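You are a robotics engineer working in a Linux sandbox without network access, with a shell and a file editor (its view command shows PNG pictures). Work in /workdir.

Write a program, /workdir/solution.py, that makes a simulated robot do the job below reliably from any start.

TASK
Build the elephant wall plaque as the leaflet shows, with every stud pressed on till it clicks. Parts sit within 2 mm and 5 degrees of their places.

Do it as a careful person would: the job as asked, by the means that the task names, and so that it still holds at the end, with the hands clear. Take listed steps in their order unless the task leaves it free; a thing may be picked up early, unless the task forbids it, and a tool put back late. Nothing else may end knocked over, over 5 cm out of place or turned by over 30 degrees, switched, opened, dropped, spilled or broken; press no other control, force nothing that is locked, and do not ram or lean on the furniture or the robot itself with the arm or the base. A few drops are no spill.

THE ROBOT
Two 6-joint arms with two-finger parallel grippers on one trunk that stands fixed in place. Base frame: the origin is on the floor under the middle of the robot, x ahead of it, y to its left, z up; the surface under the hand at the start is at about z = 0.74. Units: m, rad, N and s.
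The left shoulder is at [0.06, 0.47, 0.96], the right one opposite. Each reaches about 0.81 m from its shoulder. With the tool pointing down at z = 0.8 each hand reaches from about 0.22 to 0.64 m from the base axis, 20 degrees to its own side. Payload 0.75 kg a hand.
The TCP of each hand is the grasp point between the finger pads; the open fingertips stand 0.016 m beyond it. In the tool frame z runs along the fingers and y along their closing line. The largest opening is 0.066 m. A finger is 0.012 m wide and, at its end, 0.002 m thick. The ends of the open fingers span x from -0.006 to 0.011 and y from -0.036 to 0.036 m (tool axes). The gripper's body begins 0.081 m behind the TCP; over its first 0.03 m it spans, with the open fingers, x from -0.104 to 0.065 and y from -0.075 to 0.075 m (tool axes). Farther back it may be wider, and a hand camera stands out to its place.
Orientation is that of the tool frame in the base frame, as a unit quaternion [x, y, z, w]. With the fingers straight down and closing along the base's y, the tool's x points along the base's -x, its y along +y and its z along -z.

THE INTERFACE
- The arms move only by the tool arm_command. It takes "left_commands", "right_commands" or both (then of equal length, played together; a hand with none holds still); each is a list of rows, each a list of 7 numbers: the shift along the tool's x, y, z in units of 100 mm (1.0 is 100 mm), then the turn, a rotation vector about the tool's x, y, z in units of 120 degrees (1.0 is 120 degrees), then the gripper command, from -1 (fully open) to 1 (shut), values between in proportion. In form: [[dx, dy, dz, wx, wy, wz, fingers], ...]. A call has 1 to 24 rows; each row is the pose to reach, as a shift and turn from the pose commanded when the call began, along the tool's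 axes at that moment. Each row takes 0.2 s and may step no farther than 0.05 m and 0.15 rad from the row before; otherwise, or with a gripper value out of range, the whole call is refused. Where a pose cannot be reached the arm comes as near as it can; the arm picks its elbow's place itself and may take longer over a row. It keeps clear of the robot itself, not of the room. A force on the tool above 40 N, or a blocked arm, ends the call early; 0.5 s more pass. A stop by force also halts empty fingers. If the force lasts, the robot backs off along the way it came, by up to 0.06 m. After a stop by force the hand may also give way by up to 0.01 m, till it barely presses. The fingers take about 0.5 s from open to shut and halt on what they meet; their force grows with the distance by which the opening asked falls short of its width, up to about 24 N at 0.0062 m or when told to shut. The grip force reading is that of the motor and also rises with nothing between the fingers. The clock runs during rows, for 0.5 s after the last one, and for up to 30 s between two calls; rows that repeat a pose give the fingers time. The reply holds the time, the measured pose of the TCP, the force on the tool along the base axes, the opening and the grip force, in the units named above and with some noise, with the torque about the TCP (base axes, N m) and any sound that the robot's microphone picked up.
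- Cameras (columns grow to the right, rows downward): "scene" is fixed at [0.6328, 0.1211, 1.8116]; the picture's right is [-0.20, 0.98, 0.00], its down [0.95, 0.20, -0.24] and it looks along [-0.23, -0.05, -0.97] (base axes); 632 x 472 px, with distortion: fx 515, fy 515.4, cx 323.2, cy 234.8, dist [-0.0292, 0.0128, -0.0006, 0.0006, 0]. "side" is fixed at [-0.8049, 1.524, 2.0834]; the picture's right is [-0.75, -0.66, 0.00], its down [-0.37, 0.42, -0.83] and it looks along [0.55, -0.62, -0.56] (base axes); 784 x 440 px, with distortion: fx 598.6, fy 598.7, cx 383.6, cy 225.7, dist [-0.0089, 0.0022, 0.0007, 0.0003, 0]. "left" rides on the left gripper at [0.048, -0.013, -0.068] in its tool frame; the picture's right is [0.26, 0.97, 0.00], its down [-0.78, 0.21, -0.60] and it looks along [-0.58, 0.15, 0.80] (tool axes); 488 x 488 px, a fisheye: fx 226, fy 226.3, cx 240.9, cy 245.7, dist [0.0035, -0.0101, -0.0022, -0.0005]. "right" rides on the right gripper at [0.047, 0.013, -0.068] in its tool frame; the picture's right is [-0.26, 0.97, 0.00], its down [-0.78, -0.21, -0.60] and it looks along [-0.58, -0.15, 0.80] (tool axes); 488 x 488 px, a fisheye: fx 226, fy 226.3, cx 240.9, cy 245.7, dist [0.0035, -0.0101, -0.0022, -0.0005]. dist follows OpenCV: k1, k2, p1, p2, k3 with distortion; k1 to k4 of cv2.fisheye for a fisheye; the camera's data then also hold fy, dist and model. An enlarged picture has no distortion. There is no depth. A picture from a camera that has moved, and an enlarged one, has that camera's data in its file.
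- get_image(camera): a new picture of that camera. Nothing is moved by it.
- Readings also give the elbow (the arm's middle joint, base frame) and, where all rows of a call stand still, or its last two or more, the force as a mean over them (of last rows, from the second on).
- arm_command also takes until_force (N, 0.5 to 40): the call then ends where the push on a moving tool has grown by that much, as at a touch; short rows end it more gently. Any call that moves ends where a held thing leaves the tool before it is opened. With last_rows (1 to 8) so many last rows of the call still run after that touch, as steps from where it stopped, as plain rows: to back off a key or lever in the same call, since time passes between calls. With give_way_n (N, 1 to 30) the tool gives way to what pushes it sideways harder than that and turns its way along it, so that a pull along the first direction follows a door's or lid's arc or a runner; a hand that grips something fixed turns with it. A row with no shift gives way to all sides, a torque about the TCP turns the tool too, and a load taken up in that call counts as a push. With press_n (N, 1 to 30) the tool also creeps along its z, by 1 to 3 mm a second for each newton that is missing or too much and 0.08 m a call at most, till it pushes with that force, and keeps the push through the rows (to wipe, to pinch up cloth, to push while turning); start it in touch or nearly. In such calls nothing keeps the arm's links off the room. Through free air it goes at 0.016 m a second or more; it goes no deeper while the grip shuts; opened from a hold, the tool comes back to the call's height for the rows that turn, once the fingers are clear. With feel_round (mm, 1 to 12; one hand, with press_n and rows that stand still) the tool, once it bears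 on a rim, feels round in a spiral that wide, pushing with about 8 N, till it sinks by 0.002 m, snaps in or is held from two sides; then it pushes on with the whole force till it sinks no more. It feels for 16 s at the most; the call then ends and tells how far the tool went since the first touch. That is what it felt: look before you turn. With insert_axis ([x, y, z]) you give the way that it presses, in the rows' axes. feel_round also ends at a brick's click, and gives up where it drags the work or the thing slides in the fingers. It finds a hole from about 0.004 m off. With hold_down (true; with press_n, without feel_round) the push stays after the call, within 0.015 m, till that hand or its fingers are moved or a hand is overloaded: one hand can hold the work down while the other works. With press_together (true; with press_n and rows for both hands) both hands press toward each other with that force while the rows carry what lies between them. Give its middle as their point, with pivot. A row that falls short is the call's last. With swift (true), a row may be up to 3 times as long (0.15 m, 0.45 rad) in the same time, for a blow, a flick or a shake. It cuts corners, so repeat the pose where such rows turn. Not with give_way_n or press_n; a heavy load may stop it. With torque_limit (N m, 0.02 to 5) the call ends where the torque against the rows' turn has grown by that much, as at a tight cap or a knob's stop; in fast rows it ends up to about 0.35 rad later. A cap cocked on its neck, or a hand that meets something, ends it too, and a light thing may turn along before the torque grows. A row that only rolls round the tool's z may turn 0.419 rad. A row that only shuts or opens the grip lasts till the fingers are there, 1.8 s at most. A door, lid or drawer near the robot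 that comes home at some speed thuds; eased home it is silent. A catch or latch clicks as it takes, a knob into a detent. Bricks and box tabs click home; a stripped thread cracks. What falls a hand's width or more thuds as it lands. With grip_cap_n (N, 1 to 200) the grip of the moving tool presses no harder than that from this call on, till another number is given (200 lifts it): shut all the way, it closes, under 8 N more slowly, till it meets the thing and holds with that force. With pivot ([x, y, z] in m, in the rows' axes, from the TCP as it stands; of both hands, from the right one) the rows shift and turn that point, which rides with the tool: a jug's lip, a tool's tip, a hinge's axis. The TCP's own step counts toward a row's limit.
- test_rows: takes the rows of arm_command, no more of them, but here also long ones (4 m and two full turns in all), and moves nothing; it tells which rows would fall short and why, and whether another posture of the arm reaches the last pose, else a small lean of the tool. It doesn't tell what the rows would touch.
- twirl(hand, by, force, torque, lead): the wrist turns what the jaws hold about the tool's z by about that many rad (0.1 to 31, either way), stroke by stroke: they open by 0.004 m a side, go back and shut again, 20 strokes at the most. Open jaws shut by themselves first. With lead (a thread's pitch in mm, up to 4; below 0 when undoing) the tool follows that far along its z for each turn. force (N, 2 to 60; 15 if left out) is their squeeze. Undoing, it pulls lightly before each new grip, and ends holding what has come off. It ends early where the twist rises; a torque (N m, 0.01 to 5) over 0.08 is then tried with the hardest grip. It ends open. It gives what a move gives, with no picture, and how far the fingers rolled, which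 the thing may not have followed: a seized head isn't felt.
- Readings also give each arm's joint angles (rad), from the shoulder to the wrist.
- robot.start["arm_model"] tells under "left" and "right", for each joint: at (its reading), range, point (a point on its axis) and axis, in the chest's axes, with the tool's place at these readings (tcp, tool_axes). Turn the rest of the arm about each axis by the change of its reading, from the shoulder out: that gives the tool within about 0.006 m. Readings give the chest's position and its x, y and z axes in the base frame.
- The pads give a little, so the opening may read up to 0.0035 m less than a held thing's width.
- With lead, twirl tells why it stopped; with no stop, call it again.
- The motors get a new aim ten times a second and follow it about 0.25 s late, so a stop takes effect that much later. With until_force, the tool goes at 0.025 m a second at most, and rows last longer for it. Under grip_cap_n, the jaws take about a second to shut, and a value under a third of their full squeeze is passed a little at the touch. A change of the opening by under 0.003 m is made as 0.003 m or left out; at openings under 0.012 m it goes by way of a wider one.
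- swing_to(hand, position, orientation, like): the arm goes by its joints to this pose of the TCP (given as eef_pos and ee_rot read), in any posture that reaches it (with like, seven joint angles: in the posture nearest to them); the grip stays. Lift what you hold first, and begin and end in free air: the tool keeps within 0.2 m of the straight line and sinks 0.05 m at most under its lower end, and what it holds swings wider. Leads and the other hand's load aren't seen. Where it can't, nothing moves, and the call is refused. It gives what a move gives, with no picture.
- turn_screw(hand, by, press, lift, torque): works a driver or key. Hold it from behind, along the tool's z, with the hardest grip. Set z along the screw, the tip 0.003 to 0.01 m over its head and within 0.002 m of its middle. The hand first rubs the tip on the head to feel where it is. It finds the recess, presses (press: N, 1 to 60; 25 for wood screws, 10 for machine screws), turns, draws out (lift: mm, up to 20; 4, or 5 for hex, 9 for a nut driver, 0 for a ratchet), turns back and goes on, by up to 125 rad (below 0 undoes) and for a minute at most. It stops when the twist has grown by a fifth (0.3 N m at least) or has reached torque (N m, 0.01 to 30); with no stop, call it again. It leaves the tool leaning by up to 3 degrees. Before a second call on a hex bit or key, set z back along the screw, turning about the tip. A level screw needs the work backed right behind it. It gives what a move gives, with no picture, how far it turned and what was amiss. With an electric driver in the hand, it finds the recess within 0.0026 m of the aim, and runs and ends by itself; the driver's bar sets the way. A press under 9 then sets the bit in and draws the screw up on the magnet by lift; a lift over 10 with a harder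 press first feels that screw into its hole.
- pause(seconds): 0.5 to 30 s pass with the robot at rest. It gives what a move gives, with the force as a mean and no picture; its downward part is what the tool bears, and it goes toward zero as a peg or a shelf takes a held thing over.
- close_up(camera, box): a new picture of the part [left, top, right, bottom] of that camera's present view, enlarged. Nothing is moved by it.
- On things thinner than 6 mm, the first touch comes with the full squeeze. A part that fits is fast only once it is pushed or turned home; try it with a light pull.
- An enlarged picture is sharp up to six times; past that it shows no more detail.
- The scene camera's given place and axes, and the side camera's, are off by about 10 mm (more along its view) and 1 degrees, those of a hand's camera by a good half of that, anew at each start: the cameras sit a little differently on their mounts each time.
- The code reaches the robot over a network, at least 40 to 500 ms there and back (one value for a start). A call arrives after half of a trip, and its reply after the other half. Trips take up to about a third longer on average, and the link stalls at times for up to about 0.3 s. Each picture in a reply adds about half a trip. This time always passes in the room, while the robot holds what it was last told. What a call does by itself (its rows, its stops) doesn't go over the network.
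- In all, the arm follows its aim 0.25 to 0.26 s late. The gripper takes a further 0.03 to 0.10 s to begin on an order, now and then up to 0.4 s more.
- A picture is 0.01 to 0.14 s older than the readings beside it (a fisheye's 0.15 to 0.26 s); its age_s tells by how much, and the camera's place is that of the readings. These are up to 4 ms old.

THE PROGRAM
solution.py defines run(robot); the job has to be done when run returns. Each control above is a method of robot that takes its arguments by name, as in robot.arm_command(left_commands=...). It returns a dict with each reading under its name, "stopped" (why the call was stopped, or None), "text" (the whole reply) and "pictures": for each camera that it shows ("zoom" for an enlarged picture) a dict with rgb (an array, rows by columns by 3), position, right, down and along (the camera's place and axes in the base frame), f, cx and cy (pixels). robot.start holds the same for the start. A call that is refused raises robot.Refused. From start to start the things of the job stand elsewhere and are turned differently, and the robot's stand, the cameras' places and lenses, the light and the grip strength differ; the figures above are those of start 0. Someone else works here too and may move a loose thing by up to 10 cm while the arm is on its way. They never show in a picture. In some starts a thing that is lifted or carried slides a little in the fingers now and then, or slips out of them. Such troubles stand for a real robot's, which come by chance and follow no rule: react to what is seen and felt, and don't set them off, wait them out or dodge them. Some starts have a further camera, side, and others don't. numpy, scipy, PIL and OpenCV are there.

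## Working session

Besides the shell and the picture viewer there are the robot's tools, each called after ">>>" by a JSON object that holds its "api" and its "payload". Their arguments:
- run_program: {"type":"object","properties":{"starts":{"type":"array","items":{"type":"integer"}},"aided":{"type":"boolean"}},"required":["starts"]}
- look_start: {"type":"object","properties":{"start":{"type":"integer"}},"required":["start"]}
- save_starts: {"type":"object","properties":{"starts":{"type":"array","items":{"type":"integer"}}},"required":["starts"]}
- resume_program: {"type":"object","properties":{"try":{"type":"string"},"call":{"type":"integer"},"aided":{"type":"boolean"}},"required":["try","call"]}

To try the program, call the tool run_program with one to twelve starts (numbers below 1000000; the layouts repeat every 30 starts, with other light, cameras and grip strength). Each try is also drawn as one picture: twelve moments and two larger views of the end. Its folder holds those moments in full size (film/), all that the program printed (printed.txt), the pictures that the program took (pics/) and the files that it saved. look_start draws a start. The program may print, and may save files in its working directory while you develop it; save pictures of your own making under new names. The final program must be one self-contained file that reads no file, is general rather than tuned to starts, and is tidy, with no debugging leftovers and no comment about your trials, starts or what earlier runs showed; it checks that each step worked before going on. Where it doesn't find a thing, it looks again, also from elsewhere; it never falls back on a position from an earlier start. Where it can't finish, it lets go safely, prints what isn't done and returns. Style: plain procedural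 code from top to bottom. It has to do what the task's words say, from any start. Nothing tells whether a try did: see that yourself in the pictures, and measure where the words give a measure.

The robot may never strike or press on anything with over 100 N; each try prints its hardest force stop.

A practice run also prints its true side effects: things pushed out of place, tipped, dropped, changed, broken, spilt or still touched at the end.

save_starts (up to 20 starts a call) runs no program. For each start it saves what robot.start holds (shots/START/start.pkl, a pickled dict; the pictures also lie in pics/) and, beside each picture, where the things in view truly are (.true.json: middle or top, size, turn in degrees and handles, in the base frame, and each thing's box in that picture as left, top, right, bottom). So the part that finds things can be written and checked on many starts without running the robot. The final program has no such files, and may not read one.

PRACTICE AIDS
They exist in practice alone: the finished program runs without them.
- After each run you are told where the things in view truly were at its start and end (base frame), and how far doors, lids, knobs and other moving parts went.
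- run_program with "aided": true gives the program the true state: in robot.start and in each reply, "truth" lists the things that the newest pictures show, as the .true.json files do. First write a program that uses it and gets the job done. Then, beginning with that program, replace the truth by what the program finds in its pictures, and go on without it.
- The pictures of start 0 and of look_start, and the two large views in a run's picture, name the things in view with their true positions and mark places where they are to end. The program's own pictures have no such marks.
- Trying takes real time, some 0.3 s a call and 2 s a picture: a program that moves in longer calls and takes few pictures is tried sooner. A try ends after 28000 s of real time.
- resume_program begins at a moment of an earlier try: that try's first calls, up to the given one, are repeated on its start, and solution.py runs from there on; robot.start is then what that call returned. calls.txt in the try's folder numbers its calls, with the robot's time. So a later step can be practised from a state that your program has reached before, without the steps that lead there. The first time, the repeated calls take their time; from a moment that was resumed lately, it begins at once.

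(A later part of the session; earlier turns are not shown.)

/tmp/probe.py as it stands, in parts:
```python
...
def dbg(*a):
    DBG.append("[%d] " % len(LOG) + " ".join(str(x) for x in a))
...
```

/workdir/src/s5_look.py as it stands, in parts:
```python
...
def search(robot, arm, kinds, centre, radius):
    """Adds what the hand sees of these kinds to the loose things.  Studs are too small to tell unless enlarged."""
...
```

>>> {"api": "run_program", "payload": {"starts": [65,32,34,36,38,39,40,41,42,44,45,47]}}

```text
start 65: the program ran to its end; ended at 2008 s after 1276 calls; force stops 0; side effects: none; picture: runs/032_start65/film.png
truly, at the start (base frame, m): elephant plaque middle [0.47, 0.121, 0.765], turned -73.0 degrees; elephant body middle [0.372, 0.441, 0.75], turned -84.0 degrees; elephant trunk middle [0.465, 0.513, 0.75], turned -84.0 degrees; red howdah middle [0.609, -0.114, 0.75], turned -110.0 degrees; elephant head middle [0.478, 0.39, 0.75], turned -84.0 degrees; saddle cloth middle [0.746, 0.47, 0.745], turned 179.0 degrees; elephant ear middle [0.576, 0.455, 0.75], turned 115.0 degrees; elephant leg middle [0.39, -0.119, 0.75], turned 111.0 degrees; elephant leg middle [0.421, -0.184, 0.75], turned -87.0 degrees; elephant leg middle [0.424, -0.24, 0.75], turned -87.0 degrees; elephant leg middle [0.427, -0.296, 0.75], turned -87.0 degrees; mirror stud middle [0.541, -0.123, 0.75], turned -87.0 degrees; mirror stud middle [0.495, -0.165, 0.75], turned -168.0 degrees; mirror stud middle [0.546, -0.211, 0.75], turned -87.0 degrees; mirror stud middle [0.548, -0.255, 0.75], turned -87.0 degrees; mirror stud middle [0.55, -0.297, 0.75], turned -87.0 degrees
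truly, at the end (base frame, m): elephant plaque middle [0.431, 0.122, 0.765], turned -74.0 degrees; elephant body middle [0.447, 0.087, 0.758], turned -74.0 degrees; elephant trunk middle [0.429, 0.223, 0.758], turned -74.0 degrees; red howdah middle [0.503, 0.102, 0.758], turned -75.0 degrees; elephant head middle [0.432, 0.179, 0.768], turned -74.0 degrees; saddle cloth middle [0.454, 0.088, 0.768], turned -74.0 degrees; elephant ear middle [0.435, 0.157, 0.778], turned -74.0 degrees; elephant leg middle [0.401, 0.055, 0.758], turned -72.0 degrees; elephant leg middle [0.389, 0.098, 0.758], turned -76.0 degrees; elephant leg middle [0.414, 0.018, 0.758], turned -64.0 degrees; elephant leg middle [0.377, 0.137, 0.758], turned -83.0 degrees; mirror stud middle [0.413, 0.235, 0.769], turned 26.0 degrees; mirror stud middle [0.453, 0.068, 0.779], turned 177.0 degrees; mirror stud middle [0.503, 0.102, 0.769], turned 20.0 degrees; mirror stud middle [0.443, 0.165, 0.789], turned -179.0 degrees; mirror stud middle [0.442, 0.104, 0.779], turned -36.0 degrees
The plaque is built.

start 32: the program ran to its end; ended at 1495 s after 1160 calls; force stops 0; side effects: none; picture: runs/032_start32/film.png
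truly, at the start (base frame, m): elephant plaque middle [0.352, 0.057, 0.765], turned -85.0 degrees; elephant body middle [0.27, 0.413, 0.75], turned -89.0 degrees; elephant trunk middle [0.369, 0.477, 0.75], turned -89.0 degrees; red howdah middle [0.492, -0.194, 0.75], turned -88.0 degrees; elephant head middle [0.371, 0.353, 0.75], turned -89.0 degrees; saddle cloth middle [0.47, 0.394, 0.75], turned 40.0 degrees; elephant ear middle [0.607, 0.314, 0.745], turned 94.0 degrees; elephant leg middle [0.296, -0.183, 0.75], turned -88.0 degrees; elephant leg middle [0.298, -0.239, 0.75], turned -88.0 degrees; elephant leg middle [0.3, -0.295, 0.75], turned -88.0 degrees; elephant leg middle [0.301, -0.351, 0.75], turned -88.0 degrees; mirror stud middle [0.374, -0.229, 0.75], turned -21.0 degrees; mirror stud middle [0.418, -0.153, 0.75], turned -169.0 degrees; mirror stud middle [0.423, -0.269, 0.75], turned -88.0 degrees; mirror stud middle [0.424, -0.313, 0.75], turned -88.0 degrees; mirror stud middle [0.425, -0.355, 0.75], turned -88.0 degrees
truly, at the end (base frame, m): elephant plaque middle [0.384, 0.061, 0.765], turned -82.0 degrees; elephant body middle [0.395, 0.024, 0.758], turned -82.0 degrees; elephant trunk middle [0.398, 0.161, 0.758], turned -82.0 degrees; red howdah middle [0.453, 0.031, 0.758], turned -82.0 degrees; elephant head middle [0.394, 0.117, 0.768], turned -82.0 degrees; saddle cloth middle [0.403, 0.024, 0.768], turned -83.0 degrees; elephant ear middle [0.393, 0.095, 0.778], turned -82.0 degrees; elephant leg middle [0.339, 0.043, 0.758], turned -84.0 degrees; elephant leg middle [0.352, -0.04, 0.758], turned -72.0 degrees; elephant leg middle [0.345, -0.001, 0.758], turned -80.0 degrees; elephant leg middle [0.333, 0.084, 0.758],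 turned -91.0 degrees; mirror stud middle [0.403, 0.102, 0.789], turned -27.0 degrees; mirror stud middle [0.398, 0.004, 0.779], turned 111.0 degrees; mirror stud middle [0.453, 0.031, 0.769], turned -149.0 degrees; mirror stud middle [0.383, 0.176, 0.769], turned -78.0 degrees; mirror stud middle [0.393, 0.042, 0.779], turned -79.0 degrees
Trying again: a tray's rim is in the way beside the mirror stud.
The plaque is built.

start 34: the program ran to its end; ended at 1715 s after 1325 calls; force stops 0; side effects: none; picture: runs/032_start34/film.png
truly, at the start (base frame, m): elephant plaque middle [0.473, 0.104, 0.765], turned -85.0 degrees; elephant body middle [0.327, 0.444, 0.75], turned -91.0 degrees; elephant trunk middle [0.429, 0.504, 0.75], turned -91.0 degrees; red howdah middle [0.537, -0.149, 0.75], turned -94.0 degrees; elephant head middle [0.425, 0.38, 0.75], turned -91.0 degrees; saddle cloth middle [0.676, 0.385, 0.745], turned -98.0 degrees; elephant ear middle [0.534, 0.401, 0.75], turned -12.0 degrees; elephant leg middle [0.343, -0.116, 0.75], turned -94.0 degrees; elephant leg middle [0.339, -0.172, 0.75], turned -94.0 degrees; elephant leg middle [0.335, -0.228, 0.75], turned -94.0 degrees; elephant leg middle [0.33, -0.284, 0.75], turned -94.0 degrees; mirror stud middle [0.466, -0.099, 0.75], turned 165.0 degrees; mirror stud middle [0.459, -0.146, 0.75], turned -71.0 degrees; mirror stud middle [0.478, -0.224, 0.75], turned 147.0 degrees; mirror stud middle [0.456, -0.259, 0.75], turned -94.0 degrees; mirror stud middle [0.453, -0.301, 0.75], turned -94.0 degrees
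truly, at the end (base frame, m): elephant plaque middle [0.435, 0.102, 0.765], turned -85.0 degrees; elephant body middle [0.444, 0.065, 0.758], turned -85.0 degrees; elephant trunk middle [0.453, 0.202, 0.758], turned -85.0 degrees; red howdah middle [0.502, 0.069, 0.758], turned -86.0 degrees; elephant head middle [0.447, 0.158, 0.768], turned -86.0 degrees; saddle cloth middle [0.451, 0.064, 0.768], turned -86.0 degrees; elephant ear middle [0.446, 0.136, 0.778], turned -86.0 degrees; elephant leg middle [0.392, 0.043, 0.758], turned -84.0 degrees; elephant leg middle [0.386, 0.128, 0.758], turned -94.0 degrees; elephant leg middle [0.398, 0.004, 0.758], turned -76.0 degrees; elephant leg middle [0.388, 0.087, 0.758], turned -88.0 degrees; mirror stud middle [0.446, 0.045, 0.779], turned 93.0 degrees; mirror stud middle [0.502, 0.069, 0.769], turned 40.0 degrees; mirror stud middle [0.456, 0.142, 0.789], turned -57.0 degrees; mirror stud middle [0.44, 0.217, 0.769], turned 52.0 degrees; mirror stud middle [0.443, 0.083, 0.779], turned -16.0 degrees
Trying again: the left arm didn't get to its goal (stopped in row 5 (left hand): the held thing left the tool; the commanded pose is now the measured one).
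Trying again: a tray's rim is in the way beside the mirror stud.
The plaque is built.

start 36: the program ran to its end; ended at 1528 s after 1181 calls; force stops 0; side effects: none; picture: runs/032_start36/film.png
truly, at the start (base frame, m): elephant plaque middle [0.371, 0.124, 0.765], turned -105.0 degrees; elephant body middle [0.281, 0.449, 0.75], turned -92.0 degrees; elephant trunk middle [0.384, 0.507, 0.75], turned -92.0 degrees; red howdah middle [0.508, -0.132, 0.75], turned -90.0 degrees; elephant head middle [0.379, 0.383, 0.75], turned -92.0 degrees; saddle cloth middle [0.488, 0.498, 0.75], turned -92.0 degrees; elephant ear middle [0.51, 0.406, 0.75], turned 31.0 degrees; elephant leg middle [0.312, -0.115, 0.75], turned -90.0 degrees; elephant leg middle [0.293, -0.185, 0.75], turned 85.0 degrees; elephant leg middle [0.312, -0.227, 0.75], turned -90.0 degrees; elephant leg middle [0.312, -0.283, 0.75], turned -90.0 degrees; mirror stud middle [0.438, -0.102, 0.75], turned 83.0 degrees; mirror stud middle [0.469, -0.19, 0.75], turned -34.0 degrees; mirror stud middle [0.436, -0.204, 0.75], turned -90.0 degrees; mirror stud middle [0.436, -0.248, 0.75], turned -90.0 degrees; mirror stud middle [0.436, -0.29, 0.75], turned -90.0 degrees
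truly, at the end (base frame, m): elephant plaque middle [0.371, 0.124, 0.765], turned -105.0 degrees; elephant body middle [0.367, 0.086, 0.758], turned -105.0 degrees; elephant trunk middle [0.422, 0.211, 0.758], turned -105.0 degrees; red howdah middle [0.423, 0.069, 0.758], turned -105.0 degrees; elephant head middle [0.402, 0.172, 0.768], turned -105.0 degrees; saddle cloth middle [0.374, 0.083, 0.768], turned -105.0 degrees; elephant ear middle [0.393, 0.152, 0.778], turned -105.0 degrees; elephant leg middle [0.323, 0.125, 0.758], turned -107.0 degrees; elephant leg middle [0.303, 0.043, 0.758], turned -95.0 degrees; elephant leg middle [0.334, 0.164, 0.758], turned -114.0 degrees; elephant leg middle [0.311, 0.083, 0.758], turned -103.0 degrees; mirror stud middle [0.362, 0.066, 0.779], turned 66.0 degrees; mirror stud middle [0.423, 0.069, 0.769], turned -37.0 degrees; mirror stud middle [0.404, 0.154, 0.789], turned -99.0 degrees; mirror stud middle [0.372, 0.103, 0.779], turned -96.0 degrees; mirror stud middle [0.414, 0.23, 0.769], turned 130.0 degrees
Trying again: the leg isn't where it was.
The plaque is built.

start 38: the program ran to its end; ended at 1544 s after 1253 calls; force stops 0; side effects: none; picture: runs/032_start38/film.png
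truly, at the start (base frame, m): elephant plaque middle [0.426, 0.101, 0.765], turned -86.0 degrees; elephant body middle [0.277, 0.416, 0.75], turned -81.0 degrees; elephant trunk middle [0.366, 0.493, 0.75], turned -81.0 degrees; red howdah middle [0.476, -0.135, 0.75], turned -83.0 degrees; elephant head middle [0.386, 0.371, 0.75], turned -81.0 degrees; saddle cloth middle [0.648, 0.425, 0.745], turned 41.0 degrees; elephant ear middle [0.501, 0.352, 0.75], turned 113.0 degrees; elephant leg middle [0.28, -0.139, 0.75], turned -83.0 degrees; elephant leg middle [0.287, -0.195, 0.75], turned -83.0 degrees; elephant leg middle [0.293, -0.251, 0.75], turned -83.0 degrees; elephant leg middle [0.299, -0.306, 0.75], turned -83.0 degrees; mirror stud middle [0.403, -0.127, 0.75], turned -83.0 degrees; mirror stud middle [0.404, -0.202, 0.75], turned -108.0 degrees; mirror stud middle [0.476, -0.194, 0.75], turned -20.0 degrees; mirror stud middle [0.418, -0.258, 0.75], turned -83.0 degrees; mirror stud middle [0.423, -0.3, 0.75], turned -83.0 degrees
truly, at the end (base frame, m): elephant plaque middle [0.425, 0.096, 0.765], turned -85.0 degrees; elephant body middle [0.434, 0.059, 0.758], turned -85.0 degrees; elephant trunk middle [0.443, 0.196, 0.758], turned -85.0 degrees; red howdah middle [0.492, 0.063, 0.758], turned -85.0 degrees; elephant head middle [0.437, 0.152, 0.768], turned -85.0 degrees; saddle cloth middle [0.441, 0.058, 0.768], turned -85.0 degrees; elephant ear middle [0.436, 0.13, 0.778], turned -85.0 degrees; elephant leg middle [0.382, 0.037, 0.758], turned -83.0 degrees; elephant leg middle [0.376, 0.122, 0.758], turned -94.0 degrees; elephant leg middle [0.388, -0.002, 0.758], turned -75.0 degrees; elephant leg middle [0.379, 0.081, 0.758],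 turned -87.0 degrees; mirror stud middle [0.433, 0.077, 0.779], turned -153.0 degrees; mirror stud middle [0.429, 0.211, 0.769], turned 32.0 degrees; mirror stud middle [0.492, 0.063, 0.769], turned 53.0 degrees; mirror stud middle [0.436, 0.039, 0.779], turned -76.0 degrees; mirror stud middle [0.446, 0.136, 0.789], turned -87.0 degrees
Trying again: the left arm didn't get to its goal (stopped in row 5 (left hand): the held thing left the tool; the commanded pose is now the measured one).
Trying again: the fingers don't get down beside the trunk.
Trying again: the ear isn't where it was.
The plaque is built.

start 39: the program ran to its end; ended at 1922 s after 1236 calls; force stops 0; side effects: none; picture: runs/032_start39/film.png
truly, at the start (base frame, m): elephant plaque middle [0.36, 0.166, 0.765], turned -177.0 degrees; elephant body middle [0.222, 0.518, 0.75], turned -95.0 degrees; elephant trunk middle [0.327, 0.57, 0.75], turned -95.0 degrees; red howdah middle [0.425, -0.08, 0.75], turned -84.0 degrees; elephant head middle [0.315, 0.447, 0.75], turned -95.0 degrees; saddle cloth middle [0.585, 0.493, 0.745], turned -34.0 degrees; elephant ear middle [0.45, 0.338, 0.745], turned -99.0 degrees; elephant leg middle [0.229, -0.084, 0.75], turned -84.0 degrees; elephant leg middle [0.235, -0.14, 0.75], turned -84.0 degrees; elephant leg middle [0.242, -0.195, 0.75], turned -84.0 degrees; elephant leg middle [0.248, -0.251, 0.75], turned -84.0 degrees; mirror stud middle [0.328, -0.14, 0.75], turned -160.0 degrees; mirror stud middle [0.357, -0.116, 0.75], turned -84.0 degrees; mirror stud middle [0.362, -0.159, 0.75], turned -84.0 degrees; mirror stud middle [0.367, -0.203, 0.75], turned -84.0 degrees; mirror stud middle [0.371, -0.245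, 0.75], turned -84.0 degrees
truly, at the end (base frame, m): elephant plaque middle [0.36, 0.166, 0.765], turned -177.0 degrees; elephant body middle [0.323, 0.157, 0.758], turned -177.0 degrees; elephant trunk middle [0.459, 0.145, 0.758], turned -177.0 degrees; red howdah middle [0.325, 0.1, 0.758], turned -177.0 degrees; elephant head middle [0.415, 0.152, 0.768], turned -176.0 degrees; saddle cloth middle [0.322, 0.15, 0.768], turned -177.0 degrees; elephant ear middle [0.393, 0.154, 0.778], turned -177.0 degrees; elephant leg middle [0.387, 0.214, 0.758], turned 174.0 degrees; elephant leg middle [0.346, 0.212, 0.758], turned -178.0 degrees; elephant leg middle [0.302, 0.21, 0.758], turned -175.0 degrees; elephant leg middle [0.263, 0.205, 0.758], turned -166.0 degrees; mirror stud middle [0.341, 0.158, 0.779], turned -19.0 degrees; mirror stud middle [0.4, 0.144, 0.789], turned -1.0 degrees; mirror stud middle [0.325, 0.099, 0.769], turned -94.0 degrees; mirror stud middle [0.303, 0.156, 0.779], turned -46.0 degrees; mirror stud middle [0.475, 0.158, 0.769], turned 166.0 degrees
Trying again: a tray's rim is in the way beside the cloth.
Trying again: the head isn't where it was.
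The plaque is built.

start 40: the program ran to its end; ended at 1401 s after 1086 calls; force stops 0; side effects: none; picture: runs/032_start40/film.png
truly, at the start (base frame, m): elephant plaque middle [0.442, 0.006, 0.765], turned -98.0 degrees; elephant body middle [0.329, 0.339, 0.75], turned -91.0 degrees; elephant trunk middle [0.43, 0.399, 0.75], turned -91.0 degrees; red howdah middle [0.535, -0.243, 0.75], turned -86.0 degrees; elephant head middle [0.427, 0.275, 0.75], turned -91.0 degrees; saddle cloth middle [0.514, 0.29, 0.75], turned 90.0 degrees; elephant ear middle [0.659, 0.349, 0.745], turned -111.0 degrees; elephant leg middle [0.339, -0.239, 0.75], turned -86.0 degrees; elephant leg middle [0.343, -0.295, 0.75], turned -86.0 degrees; elephant leg middle [0.347, -0.351, 0.75], turned -86.0 degrees; elephant leg middle [0.351, -0.407, 0.75], turned -86.0 degrees; mirror stud middle [0.532, -0.302, 0.75], turned 29.0 degrees; mirror stud middle [0.465, -0.276, 0.75], turned -86.0 degrees; mirror stud middle [0.405, -0.261, 0.75], turned -166.0 degrees; mirror stud middle [0.472, -0.364, 0.75], turned -86.0 degrees; mirror stud middle [0.475, -0.405, 0.75], turned -86.0 degrees
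truly, at the end (base frame, m): elephant plaque middle [0.439, 0.005, 0.765], turned -98.0 degrees; elephant body middle [0.44, -0.033, 0.758], turned -98.0 degrees; elephant trunk middle [0.478, 0.098, 0.758], turned -98.0 degrees; red howdah middle [0.498, -0.042, 0.758], turned -97.0 degrees; elephant head middle [0.463, 0.057, 0.768], turned -97.0 degrees; saddle cloth middle [0.447, -0.035, 0.768], turned -97.0 degrees; elephant ear middle [0.457, 0.036, 0.778], turned -97.0 degrees; elephant leg middle [0.396, 0.041, 0.758], turned -107.0 degrees; elephant leg middle [0.391, 0.0, 0.758], turned -100.0 degrees; elephant leg middle [0.382, -0.083, 0.758], turned -88.0 degrees; elephant leg middle [0.385, -0.044, 0.758], turned -96.0 degrees; mirror stud middle [0.468, 0.039, 0.789], turned 62.0 degrees; mirror stud middle [0.442, -0.016, 0.779], turned -75.0 degrees; mirror stud middle [0.437, -0.053, 0.779], turned 114.0 degrees; mirror stud middle [0.468, 0.116, 0.769], turned -93.0 degrees; mirror stud middle [0.497, -0.042, 0.769], turned -107.0 degrees
The plaque is built.

start 41: the program ran to its end; ended at 1776 s after 1239 calls; force stops 0; side effects: none; picture: runs/032_start41/film.png
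truly, at the start (base frame, m): elephant plaque middle [0.352, 0.055, 0.765], turned -81.0 degrees; elephant body middle [0.27, 0.403, 0.75], turned -88.0 degrees; elephant trunk middle [0.369, 0.468, 0.75], turned -88.0 degrees; red howdah middle [0.501, -0.224, 0.75], turned -44.0 degrees; elephant head middle [0.372, 0.344, 0.75], turned -88.0 degrees; saddle cloth middle [0.474, 0.431, 0.75], turned -178.0 degrees; elephant ear middle [0.626, 0.41, 0.745], turned 131.0 degrees; elephant leg middle [0.282, -0.21, 0.75], turned 98.0 degrees; elephant leg middle [0.31, -0.263, 0.75], turned 107.0 degrees; elephant leg middle [0.319, -0.312, 0.75], turned -82.0 degrees; elephant leg middle [0.327, -0.367, 0.75], turned -82.0 degrees; mirror stud middle [0.43, -0.154, 0.75], turned 71.0 degrees; mirror stud middle [0.414, -0.211, 0.75], turned -170.0 degrees; mirror stud middle [0.438, -0.271, 0.75], turned -82.0 degrees; mirror stud middle [0.444, -0.315, 0.75], turned -82.0 degrees; mirror stud middle [0.45, -0.357, 0.75], turned -82.0 degrees
truly, at the end (base frame, m): elephant plaque middle [0.351, 0.051, 0.765], turned -80.0 degrees; elephant body middle [0.363, 0.014, 0.758], turned -79.0 degrees; elephant trunk middle [0.359, 0.152, 0.758], turned -80.0 degrees; red howdah middle [0.42, 0.024, 0.758], turned -79.0 degrees; elephant head middle [0.357, 0.108, 0.768], turned -80.0 degrees; saddle cloth middle [0.37, 0.014, 0.768], turned -79.0 degrees; elephant ear middle [0.358, 0.086, 0.778], turned -80.0 degrees; elephant leg middle [0.299, 0.071, 0.758], turned -88.0 degrees; elephant leg middle [0.323, -0.051, 0.758], turned -70.0 degrees; elephant leg middle [0.314, -0.012, 0.758], turned -78.0 degrees; elephant leg middle [0.306, 0.031, 0.758], turned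 -82.0 degrees; mirror stud middle [0.36, 0.032, 0.779], turned 23.0 degrees; mirror stud middle [0.42, 0.024, 0.769], turned 127.0 degrees; mirror stud middle [0.367, -0.005, 0.779], turned -41.0 degrees; mirror stud middle [0.344, 0.165, 0.769], turned -141.0 degrees; mirror stud middle [0.367, 0.092, 0.789], turned 2.0 degrees
Trying again: the mirror stud isn't where it was.
Trying again: a tray's rim is in the way beside the mirror stud.
The plaque is built.

start 42: the program ran to its end; ended at 1681 s after 1128 calls; force stops 0; side effects: none; picture: runs/032_start42/film.png
truly, at the start (base frame, m): elephant plaque middle [0.386, 0.053, 0.765], turned -14.0 degrees; elephant body middle [0.275, 0.405, 0.75], turned -86.0 degrees; elephant trunk middle [0.371, 0.474, 0.75], turned -86.0 degrees; red howdah middle [0.494, -0.186, 0.75], turned -91.0 degrees; elephant head middle [0.379, 0.35, 0.75], turned -86.0 degrees; saddle cloth middle [0.637, 0.343, 0.745], turned 125.0 degrees; elephant ear middle [0.645, 0.456, 0.745], turned 175.0 degrees; elephant leg middle [0.299, -0.163, 0.75], turned -91.0 degrees; elephant leg middle [0.298, -0.219, 0.75], turned -91.0 degrees; elephant leg middle [0.296, -0.275, 0.75], turned -91.0 degrees; elephant leg middle [0.295, -0.331, 0.75], turned -91.0 degrees; mirror stud middle [0.432, -0.196, 0.75], turned -146.0 degrees; mirror stud middle [0.464, -0.272, 0.75], turned 175.0 degrees; mirror stud middle [0.42, -0.256, 0.75], turned -91.0 degrees; mirror stud middle [0.419, -0.3, 0.75], turned -91.0 degrees; mirror stud middle [0.418, -0.342, 0.75], turned -91.0 degrees
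truly, at the end (base frame, m): elephant plaque middle [0.387, 0.052, 0.765], turned -14.0 degrees; elephant body middle [0.425, 0.049, 0.758], turned -14.0 degrees; elephant trunk middle [0.298, 0.101, 0.758], turned -14.0 degrees; red howdah middle [0.439, 0.105, 0.758], turned -14.0 degrees; elephant head middle [0.337, 0.082, 0.768], turned -14.0 degrees; saddle cloth middle [0.427, 0.056, 0.768], turned -14.0 degrees; elephant ear middle [0.358, 0.074, 0.778], turned -14.0 degrees; elephant leg middle [0.429, -0.007, 0.758], turned -11.0 degrees; elephant leg middle [0.347, 0.013, 0.758], turned -22.0 degrees; elephant leg middle [0.468, -0.014, 0.758], turned -3.0 degrees; elephant leg middle [0.387, 0.004, 0.758], turned -15.0 degrees; mirror stud middle [0.44, 0.105, 0.769], turned 5.0 degrees; mirror stud middle [0.407, 0.054, 0.779], turned -74.0 degrees; mirror stud middle [0.444, 0.045, 0.779], turned -89.0 degrees; mirror stud middle [0.279, 0.093, 0.769], turned -65.0 degrees; mirror stud middle [0.355, 0.085, 0.789], turned -54.0 degrees
Trying again: a tray's rim is in the way beside the ear.
The plaque is built.

start 44: the program ran to its end; ended at 1565 s after 1266 calls; force stops 0; side effects: none; picture: runs/032_start44/film.png
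truly, at the start (base frame, m): elephant plaque middle [0.39, 0.177, 0.765], turned 81.0 degrees; elephant body middle [0.245, 0.49, 0.75], turned -90.0 degrees; elephant trunk middle [0.345, 0.552, 0.75], turned -90.0 degrees; red howdah middle [0.458, -0.095, 0.75], turned -86.0 degrees; elephant head middle [0.345, 0.428, 0.75], turned -90.0 degrees; saddle cloth middle [0.588, 0.431, 0.745], turned 29.0 degrees; elephant ear middle [0.447, 0.464, 0.75], turned -124.0 degrees; elephant leg middle [0.262, -0.091, 0.75], turned -86.0 degrees; elephant leg middle [0.266, -0.147, 0.75], turned -86.0 degrees; elephant leg middle [0.27, -0.203, 0.75], turned -86.0 degrees; elephant leg middle [0.274, -0.259, 0.75], turned -86.0 degrees; mirror stud middle [0.434, -0.148, 0.75], turned 148.0 degrees; mirror stud middle [0.353, -0.136, 0.75], turned -91.0 degrees; mirror stud middle [0.391, -0.171, 0.75], turned -86.0 degrees; mirror stud middle [0.394, -0.215, 0.75], turned -86.0 degrees; mirror stud middle [0.397, -0.257, 0.75], turned -86.0 degrees
truly, at the end (base frame, m): elephant plaque middle [0.39, 0.177, 0.765], turned 81.0 degrees; elephant body middle [0.39, 0.215, 0.758], turned 81.0 degrees; elephant trunk middle [0.349, 0.085, 0.758], turned 81.0 degrees; red howdah middle [0.333, 0.225, 0.758], turned 81.0 degrees; elephant head middle [0.365, 0.126, 0.768], turned 81.0 degrees; saddle cloth middle [0.383, 0.218, 0.768], turned 81.0 degrees; elephant ear middle [0.372, 0.147, 0.778], turned 81.0 degrees; elephant leg middle [0.432, 0.141, 0.758], turned 72.0 degrees; elephant leg middle [0.439, 0.181, 0.758], turned 79.0 degrees; elephant leg middle [0.446, 0.224, 0.758], turned 83.0 degrees; elephant leg middle [0.45, 0.264, 0.758], turned 91.0 degrees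; mirror stud middle [0.387, 0.198, 0.779], turned 160.0 degrees; mirror stud middle [0.359, 0.066, 0.769], turned -100.0 degrees; mirror stud middle [0.333, 0.225, 0.769], turned -58.0 degrees; mirror stud middle [0.393, 0.235, 0.779], turned -76.0 degrees; mirror stud middle [0.361, 0.143, 0.789], turned -66.0 degrees
Trying again: a tray's rim is in the way beside the body.
Trying again: the trunk isn't where it was.
Trying again: a tray's rim is in the way beside the trunk.
Trying again: a tray's rim is in the way beside the yellow stud.
The plaque is built.

start 45: the program ran to its end; ended at 1948 s after 1447 calls; force stops 0; side effects: none; picture: runs/032_start45/film.png
truly, at the start (base frame, m): elephant plaque middle [0.409, 0.081, 0.765], turned 93.0 degrees; elephant body middle [0.276, 0.412, 0.75], turned -89.0 degrees; elephant trunk middle [0.374, 0.476, 0.75], turned -89.0 degrees; red howdah middle [0.503, -0.189, 0.75], turned -82.0 degrees; elephant head middle [0.377, 0.352, 0.75], turned -89.0 degrees; saddle cloth middle [0.658, 0.387, 0.745], turned 74.0 degrees; elephant ear middle [0.497, 0.368, 0.75], turned -79.0 degrees; elephant leg middle [0.307, -0.2, 0.75], turned -82.0 degrees; elephant leg middle [0.316, -0.256, 0.75], turned -82.0 degrees; elephant leg middle [0.324, -0.311, 0.75], turned -82.0 degrees; elephant leg middle [0.332, -0.366, 0.75], turned -82.0 degrees; mirror stud middle [0.424, -0.232, 0.75], turned -93.0 degrees; mirror stud middle [0.392, -0.252, 0.75], turned -43.0 degrees; mirror stud middle [0.443, -0.271, 0.75], turned -82.0 degrees; mirror stud middle [0.449, -0.314, 0.75], turned -82.0 degrees; mirror stud middle [0.455, -0.356, 0.75], turned -82.0 degrees
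truly, at the end (base frame, m): elephant plaque middle [0.408, 0.081, 0.765], turned 93.0 degrees; elephant body middle [0.4, 0.118, 0.758], turned 93.0 degrees; elephant trunk middle [0.387, -0.018, 0.758], turned 93.0 degrees; red howdah middle [0.342, 0.116, 0.758], turned 93.0 degrees; elephant head middle [0.394, 0.026, 0.768], turned 93.0 degrees; saddle cloth middle [0.393, 0.119, 0.768], turned 94.0 degrees; elephant ear middle [0.396, 0.047, 0.778], turned 93.0 degrees; elephant leg middle [0.456, 0.054, 0.758], turned 84.0 degrees; elephant leg middle [0.453, 0.139, 0.758], turned 95.0 degrees; elephant leg middle [0.455, 0.095, 0.758], turned 91.0 degrees; elephant leg middle [0.448, 0.178, 0.758], turned 103.0 degrees; mirror stud middle [0.399, 0.138, 0.779], turned 97.0 degrees; mirror stud middle [0.386, 0.041, 0.789], turned -126.0 degrees; mirror stud middle [0.342, 0.116, 0.769], turned -79.0 degrees; mirror stud middle [0.401, 0.1, 0.779], turned -24.0 degrees; mirror stud middle [0.4, -0.034, 0.769], turned -75.0 degrees
Trying again: the mirror stud doesn't go on its pins.
Trying again: the mirror stud can't be laid down there.
Trying again: the mirror stud can't be laid down there.
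Trying again: the mirror stud can't be laid down there.
The plaque is built.

start 47: the program ran to its end; ended at 1411 s after 1161 calls; force stops 0; side effects: none; picture: runs/032_start47/film.png
truly, at the start (base frame, m): elephant plaque middle [0.473, 0.067, 0.765], turned -77.0 degrees; elephant body middle [0.381, 0.451, 0.75], turned -98.0 degrees; elephant trunk middle [0.489, 0.498, 0.75], turned -98.0 degrees; red howdah middle [0.608, -0.182, 0.75], turned -90.0 degrees; elephant head middle [0.472, 0.376, 0.75], turned -98.0 degrees; saddle cloth middle [0.582, 0.435, 0.75], turned -31.0 degrees; elephant ear middle [0.562, 0.355, 0.75], turned -48.0 degrees; elephant leg middle [0.412, -0.165, 0.75], turned -90.0 degrees; elephant leg middle [0.412, -0.221, 0.75], turned -90.0 degrees; elephant leg middle [0.412, -0.277, 0.75], turned -90.0 degrees; elephant leg middle [0.412, -0.333, 0.75], turned -90.0 degrees; mirror stud middle [0.536, -0.166, 0.75], turned -90.0 degrees; mirror stud middle [0.483, -0.197, 0.75], turned -142.0 degrees; mirror stud middle [0.5, -0.241, 0.75], turned -180.0 degrees; mirror stud middle [0.536, -0.298, 0.75], turned -90.0 degrees; mirror stud middle [0.536, -0.34, 0.75], turned -90.0 degrees
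truly, at the end (base frame, m): elephant plaque middle [0.435, 0.06, 0.765], turned -78.0 degrees; elephant body middle [0.448, 0.024, 0.758], turned -78.0 degrees; elephant trunk middle [0.441, 0.161, 0.758], turned -78.0 degrees; red howdah middle [0.505, 0.035, 0.758], turned -78.0 degrees; elephant head middle [0.44, 0.117, 0.768], turned -78.0 degrees; saddle cloth middle [0.455, 0.024, 0.768], turned -78.0 degrees; elephant ear middle [0.442, 0.095, 0.778], turned -78.0 degrees; elephant leg middle [0.391, 0.039, 0.758], turned -80.0 degrees; elephant leg middle [0.383, 0.079, 0.758], turned -87.0 degrees; elephant leg middle [0.41, -0.043, 0.758], turned -69.0 degrees; elephant leg middle [0.399, -0.004, 0.758], turned -77.0 degrees; mirror stud middle [0.451, 0.102, 0.789], turned -13.0 degrees; mirror stud middle [0.505, 0.034, 0.769], turned -174.0 degrees; mirror stud middle [0.445, 0.041, 0.779], turned 101.0 degrees; mirror stud middle [0.425, 0.174, 0.769], turned 169.0 degrees; mirror stud middle [0.452, 0.004, 0.779], turned 80.0 degrees
The plaque is built.
```

```bash
cd /workdir; for d in runs/032_*; do echo $d snaps $(grep -c 'HEARD.*snap' $d/dbg.txt) thuds $(grep -c 'HEARD.*thud' $d/dbg.txt) stuck $(grep -c STUCK $d/dbg.txt) push $(grep -c 'push on' $d/dbg.txt); done; grep -h HEARD runs/032_*/dbg.txt | sed 's/^\[[0-9]*\] //' | sed 's/[0-9.]\+/N/g' | sort | uniq -c; n=$(grep -n "doesn't go on" runs/032_start45/dbg.txt | head -1 | cut -d: -f1); sed -n "$((n-62)),$((n+30))p" runs/032_start45/dbg.txt | grep -v "\] plaque" | cut -c1-230
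```

```text
runs/032_start32 snaps 10 thuds 0 stuck 2 push 10
runs/032_start34 snaps 10 thuds 0 stuck 1 push 10
runs/032_start36 snaps 10 thuds 0 stuck 2 push 10
runs/032_start38 snaps 10 thuds 0 stuck 2 push 10
runs/032_start39 snaps 10 thuds 0 stuck 0 push 10
runs/032_start40 snaps 10 thuds 0 stuck 3 push 10
runs/032_start41 snaps 10 thuds 0 stuck 5 push 10
runs/032_start42 snaps 10 thuds 0 stuck 3 push 10
runs/032_start44 snaps 10 thuds 0 stuck 0 push 11
runs/032_start45 snaps 10 thuds 0 stuck 7 push 10
runs/032_start47 snaps 10 thuds 0 stuck 2 push 10
runs/032_start65 snaps 10 thuds 0 stuck 1 push 10
    120 HEARD snap
[994] sink s360 15.6/1.2/3 12.9/1.4/4 6.9/2.3/3 3.4/2.9/4 -0.5/3.9/4
[995] picked mirror stud left -0.5 width 16.8/16.1
[998] measure mirror stud outline 77 0.80 [ 4.3  0.3  4.8  0.3 13.9 -0.1] lines 154 0.97 [ 4.3  0.4  5.8  0.8 15.5  0. ]
[1000] TIME 884 cpu 50 mem 309
[1003] measure mirror stud outline 79 0.82 [-0.2 -0.  -0.1 -0.7  0.4 -0. ] lines 156 0.99 [-0.1 -0.1 -0.2 -0.2  0.2 -0. ]
[1006] measure mirror stud outline 77 0.80 [ 0.   0.1 -0.3 -0.4  0.  -0. ] lines 156 0.99 [ 0.   0.1 -0.1 -0.1  0.   0. ]
[1006] lined up [-0.1 -0.6 13.3  0.1  0.2 -0.1]
[1016] sink s581 12.1/0.6/2 6.8/1.3/2 4.9/1.6/2 4.9/1.4/3 5.0/0.9/3 5.0/0.4/3 4.7/0.5/4 4.3/1.2/7 4.5/2.4/4 4.1/2.5/5 4.1/2.4/6
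[1017] wriggle [-6.91  3.11 -1.09] 9.4
[1017] sink s582 3.0/7.4/9
[1020] measure mirror stud outline 51 0.53 [-2.9 -2.6  0.9 -4.  -8.1  0. ] lines 153 0.97 [ -3.3  -2.4   2.2   2.3 -20.1  -0. ]
[1020] STUCK [10.43] [ -8.8  -5.   10.   -0.  -16.9  -0.9]
[1023] measure mirror stud outline 84 0.88 [-0.   0.  -0.1 -0.2 -0.4  0. ] lines 158 0.99 [-0.   0.  -0.1 -0.1 -0.2  0. ]
[1023] lined up [ 1.4  0.9  8.8 -0.3 -0.5 -0.3]
[1032] sink s543 7.6/1.7/2 7.1/1.6/2 7.0/1.8/2 5.8/2.0/2 5.5/1.8/3 5.2/0.7/2 5.2/0.6/3 5.2/0.4/3 5.2/0.5/3 5.0/1.7/7
[1033] wriggle [-2.84 -2.3  -0.09] 8.3
[1033] sink s544 4.9/2.0/8
[1036] measure mirror stud outline 84 0.88 [ 0.1  0.   0.4 -0.2  0.3  0. ] lines 156 0.99 [ 0.1  0.   0.3 -0.   0.6 -0. ]
[1036] STUCK [6.76] [ 1.8 -1.   6.7 -1.9  0.2 -2. ]
[1039] measure mirror stud outline 86 0.90 [-0.  -0.1 -0.2 -0.1 -0.1  0. ] lines 156 0.99 [ 0.  -0.1 -0.1 -0.1 -0.  -0. ]
[1039] lined up [ 1.   0.3 13.7 -0.2 -0.2 -0.4]
[1050] TIME 971 cpu 51 mem 309
[1052] sink s537 12.5/1.1/3 9.2/0.2/3 5.4/1.1/5 5.3/1.6/7 5.1/1.7/7 5.2/1.7/6 5.2/1.6/4 5.3/1.5/6 5.3/1.4/4 5.3/0.9/4 5.3/0.7/3 5.2/0.5/3 5.1/0.5/7 5.1/0.7/10
[1053] wriggle [-2.68 -1.52  0.24] 7.2
[1057] sink s539 5.3/2.7/7 5.3/2.7/7 5.3/2.6/8 5.2/2.6/8 5.1/2.5/9
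[1060] measure mirror stud outline 84 0.88 [ 0.   0.1  0.2 -0.1  0.3 -0. ] lines 156 0.99 [ 0.1  0.1  0.2  0.   0.5 -0. ]
[1060] STUCK [6.65] [ 1.  -2.   6.6 -1.   1.4 -0.4]
[1063] measure mirror stud outline 86 0.90 [-0.   0.  -0.2 -0.  -0.1  0. ] lines 153 0.97 [ 0.  -0.  -0.1  0.  -0.   0. ]
[1063] lined up [ 2.4  0.  11.3 -0.1 -0.4 -0.1]
[1077] sink s540 10.1/2.4/2 7.8/1.7/2 7.8/1.4/2 6.5/0.9/2 6.6/0.8/0 6.6/0.5/2 5.4/1.5/4 5.5/1.7/5 5.5/1.9/5 5.4/1.9/6 5.4/1.8/6 5.3/1.8/5 5.3/1.9/5 5.3/1.9/9 5.2/1.9/10
[1078] wriggle [-2.38 -2.94  0.09] 9.0
[1078] sink s540 5.3/1.9/9
[1081] measure mirror stud outline 84 0.88 [ 0.2 -0.   0.2 -0.2  0.3 -0. ] lines 157 0.99 [ 0.2 -0.1  0.2 -0.1  0.4 -0. ]
[1081] STUCK [6.78] [ 2.4 -0.8  6.8 -0.9  1.2 -0.8]
[1084] measure mirror stud outline 86 0.90 [-0.1  0.1 -0.2 -0.1 -0.1  0. ] lines 156 0.99 [-0.1  0.1 -0.2 -0.  -0.   0. ]
[1084] lined up [ 0.3 -0.1 12.5 -0.1 -0.2 -0. ]
[1098] sink s539 11.3/1.1/2 9.2/0.2/2 4.9/1.0/6 4.9/1.1/5 5.0/1.5/5 5.1/1.9/4 5.0/2.0/6 4.9/2.0/5 4.9/1.8/4 4.9/1.2/4 4.9/1.2/4 5.1/0.7/3 4.9/0.7/5 4.8/0.7/8 4.9/1.1/10
[1099] wriggle [-1.24 -2.51  0.09] 9.5
[1099] sink s538 5.0/1.7/10
[1100] TIME 1081 cpu 52 mem 309
[1102] measure mirror stud outline 84 0.88 [-0.   0.   0.2 -0.1  0.  -0. ] lines 156 0.99 [-0.   0.   0.2  0.   0.2 -0. ]
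[1102] STUCK [7.25] [ 1.9 -1.2  7.2 -0.2  1.4 -0.8]
[1105] measure mirror stud outline 85 0.89 [ 0.  -0.1 -0.1 -0.2 -0.1  0. ] lines 156 0.99 [ 0.  -0.1 -0.1 -0.   0.  -0. ]
[1105] lined up [-0.3  0.9 14.7  0.3  0.5 -0.3]
[1120] sink s538 13.5/1.8/2 10.4/2.6/4 7.2/2.1/2 6.7/2.0/3 5.3/1.5/3 5.3/1.5/4 5.3/1.3/3 5.4/1.0/1 5.4/0.9/2 5.5/0.8/2 5.5/0.7/3 5.4/0.6/2 5.3/0.6/6 5.3/0.9/7 5.0/1.6/9 5.1/2.4/12
[1121] wriggle [-1.12 -2.47  0.35] 9.9
[1121] sink s539 5.4/0.8/10
[1124] measure mirror stud outline 84 0.88 [-0.1  0.2  0.  -0.1 -0.  -0. ] lines 157 1.00 [-0.1  0.2  0.  -0.   0.1 -0. ]
[1124] STUCK [6.7] [ 2.5 -0.5  6.7 -0.4  1.3 -0.3]
[1124] TROUBLE the mirror stud doesn't go on its pins
[1130] measure mirror stud outline 73 0.76 [ 0.1 -0.2 -0.4  0.5  0.3 -0. ] lines 155 0.99 [ 0.1 -0.1 -0.   0.   0.2 -0. ]
[1133] sink s560 12.0/2.0/3 7.0/1.7/6 7.0/1.7/9
[1133] TROUBLE the mirror stud can't be laid down there
[1138] measure mirror stud outline 83 0.86 [ 0.  -0.2 -0.4  0.4  0.4 -0. ] lines 156 0.99 [ 0.  -0.  -0.  -0.   0.1  0. ]
[1143] sink s579 15.2/1.6/3 11.3/3.9/2 6.9/3.9/6 6.8/3.9/8 6.8/3.8/10
[1143] TROUBLE the mirror stud can't be laid down there
[1148] measure mirror stud outline 87 0.91 [-0.1  0.  -0.7 -0.  -0.3  0. ] lines 156 0.99 [-0.   0.1 -0.2 -0.  -0.   0. ]
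[1150] TIME 1164 cpu 53 mem 309
[1151] sink s368 13.9/1.2/3 7.1/0.8/4 6.6/0.8/7
[1151] TROUBLE the mirror stud can't be laid down there
[1156] measure mirror stud outline 87 0.91 [-0.2 -0.1 -0.3  0.  -0.1  0. ] lines 156 0.99 [-0.1  0.   0.1  0.   0.1  0. ]
[1159] sink s369 14.0/0.5/3 6.9/0.2/4 6.6/0.6/8
[1163] PLAN mirror stud right 1.6 -25.0 final at [ 0. -7.] 90
[1166] measure mirror stud outline 89 0.93 [ 0.5 -0.2 -0.3 -0.3  0.1  0. ] lines 135 0.94 [ 0.5 -0.2  0.   0.  -0.   0. ]
[1169] measure mirror stud outline 84 0.88 [ 0.3  0.1 -0.3 -0.1  0.   0. ] lines 146 0.99 [ 0.3  0.1 -0.1 -0.  -0.   0. ]
[1177] sink s359 16.1/0.8/3 13.6/1.6/4 13.3/2.3/3 13.3/3.9/3 12.4/2.6/1 11.3/1.1/0 8.9/1.2/4 6.2/0.8/2 0.3/0.6/3
[1178] picked mirror stud left 0.3 width 14.9/16.1
[1181] measure mirror stud outline 85 0.89 [ 0.2  0.6  1.7 -0.8  1.7 -0. ] lines 146 0.99 [ 0.2  0.6  2.1  0.5 -0.4  0. ]
[1186] measure mirror stud outline 87 0.91 [ 0.  -0.  -0.1 -0.6 -0.3  0. ] lines 143 0.97 [-0.  -0.1 -0.2 -0.  -0.1  0. ]
[1189] measure mirror stud outline 87 0.91 [-0.   0.2  0.2 -0.5 -0.  -0. ] lines 143 0.97 [-0.   0.1  0.1  0.   0.2  0. ]
[1189] lined up [ 0.4 -0.3 14.7  0.2 -0.   0. ]
[1198] sink s529 13.5/0.4/4 5.9/1.3/2 5.1/1.4/3 4.9/1.3/3 4.3/0.7/4 4.2/0.7/3 4.1/0.5/3 1.5/0.7/3 0.9/0.9/3 -0.2/0.8/4
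[1200] TIME 1207 cpu 55 mem 309
```

View /workdir/runs/032_start45/film.png

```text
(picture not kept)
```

```bash
cd /workdir; python - <<'E'
import glob,re
for f in sorted(glob.glob("runs/02[3-9]_*/dbg.txt")+glob.glob("runs/03*/dbg.txt")):
    last=None; n=0; out=[]
    L=open(f).read().splitlines()
    for i,l in enumerate(L):
        m=re.search(r"picked (.*) left",l)
        if m: last=m.group(1); n+=1; held=True
        if "TROUBLE" in l and ("left the tool" in l or "has slipped" in l): out.append("OUT %s#%d"%(last,n))
        if m:
            for l2 in L[i+1:i+9]:
                m2=re.search(r"measure .* lines \d+ \S+ \[(.*)\]",l2)
                if "picked" in l2 or "sink" in l2: break
                if m2:
                    v=[float(x) for x in m2.group(1).split()]
                    if max(map(abs,v[3:5]))>7: out.append("slide %s#%d(%.0f)"%(last,n,max(map(abs,v[3:5]))))
    if out: print(f[5:-8],out)
E
```

```text
023_start1 ['slide leg#9(8)']
024_start6 ['OUT howdah#10']
024_start7 ['OUT cloth#14']
024_start8 ['OUT cloth#13']
028_start19 ['OUT body#1']
029_start10 ['slide yellow stud#13(8)', 'slide mirror stud#15(10)', 'slide mirror stud#15(10)']
029_start6 ['slide howdah#10(23)']
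030_start0 ['OUT leg#6']
030_start14 ['slide leg#7(19)']
030_start19 ['OUT body#1', 'OUT body#1']
030_start37 ['OUT cloth#14']
030_start43 ['OUT head#12', 'slide mirror stud#27(17)']
030_start8 ['slide yellow stud#19(9)', 'slide yellow stud#19(12)']
031_start16 ['slide body#1(9)']
031_start35 ['slide body#1(10)']
031_start37 ['OUT body#1']
032_start34 ['OUT body#1']
032_start38 ['OUT leg#3']
032_start44 ['slide body#1(10)', 'slide body#1(16)']
032_start45 ['slide mirror stud#25(16)']
```

```bash
cd /workdir; python - <<'E'
import glob,re
for f in sorted(glob.glob("runs/032*/dbg.txt")):
    last=None
    L=open(f).read().splitlines()
    for i,l in enumerate(L):
        m=re.search(r"picked (.*) left",l)
        if m: last=m.group(1)
        if "STUCK" in l and "45" not in f: print(f[14:-8],last,re.sub(r"\s+"," ",l))
E
grep -h "CHECK" runs/032*/dbg.txt | grep -v stud | python -c "
import sys,re,numpy as np,collections
d=collections.defaultdict(list)
for l in sys.stdin:
    k=l.split()[2]; a,b=[np.array(x.split(),float) for x in re.findall(r'\[([-\d.e ]+)\]',l)[1:3]]; d[k].append((a.max(),b.max()))
for k,v in d.items(): print(k,len(v),np.max(v,0))"
```

```text
32 yellow stud [642] STUCK [4.27] [-0.7 -5. 3.3 24.1 -3.2 1.3]
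32 yellow stud [656] STUCK [6.63] [ 0.9 3.4 6.3 -13.7 0.8 0. ]
34 head [593] STUCK [10.14 10.26 10.88] [ 0.1 0. 10.5 -1.8 -0.1 0.8]
36 howdah [413] STUCK [1.61 1.58] [-0. 0.1 1.6 0.1 0.1 -0.5]
36 yellow stud [772] STUCK [3.98] [ 0. 2.6 3.7 -12.5 0.7 -0.6]
38 yellow stud [770] STUCK [3.38] [ 0.3 0. 3.4 -1. -0.9 1.8]
38 yellow stud [787] STUCK [1.77] [-0.3 -0.3 1.8 -0.7 -1.7 1.1]
40 yellow stud [610] STUCK [2.56] [-0.2 0. 2.5 0.6 -3.4 0.4]
40 yellow stud [662] STUCK [3.35] [0.5 0.1 3.4 0.3 0.2 0.9]
40 mirror stud [837] STUCK [3.91] [ 0.7 -0.3 3.8 0.7 6.6 0.6]
41 yellow stud [528] STUCK [1.62] [ 0.2 -0.5 1.6 1.8 -1.4 1.6]
41 yellow stud [588] STUCK [3.18] [ 0.7 0.1 3.2 0.8 3.4 -0.5]
41 yellow stud [602] STUCK [2.4] [-0.2 -0.3 2.4 -0.7 -0.7 1.4]
41 yellow stud [653] STUCK [1.97] [-0.3 -0.1 2. -0.5 -2.4 0.5]
41 mirror stud [832] STUCK [4.93] [ 1.5 -2.2 4.8 8.9 5.2 0.5]
42 mirror stud [826] STUCK [4.07] [ 0.2 2.3 3.9 -10.2 -0.4 -0.4]
42 mirror stud [1020] STUCK [7.91] [ 1. 4.1 7.7 -11.3 -0. 0.1]
42 black stud [1082] STUCK [5.98] [ 0.2 -2.2 5.9 8.2 1.6 0.2]
47 yellow stud [644] STUCK [2.17] [-0.1 0. 2.2 -0.6 -0.3 -2.1]
47 mirror stud [1017] STUCK [1.62] [ 0.8 -0.5 1.6 0.5 3.6 -0.7]
65 mirror stud [863] STUCK [2.03] [-0.3 -0.8 2. 3.5 -0.7 1.2]
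body 12 [0.61 0.56]
leg 48 [0.38 0.7 ]
howdah 12 [0.45 0.65]
trunk 12 [0.78 0.68]
cloth 12 [0.06 0.62]
head 12 [0.49 0.54]
ear 12 [0.42 0.46]
```

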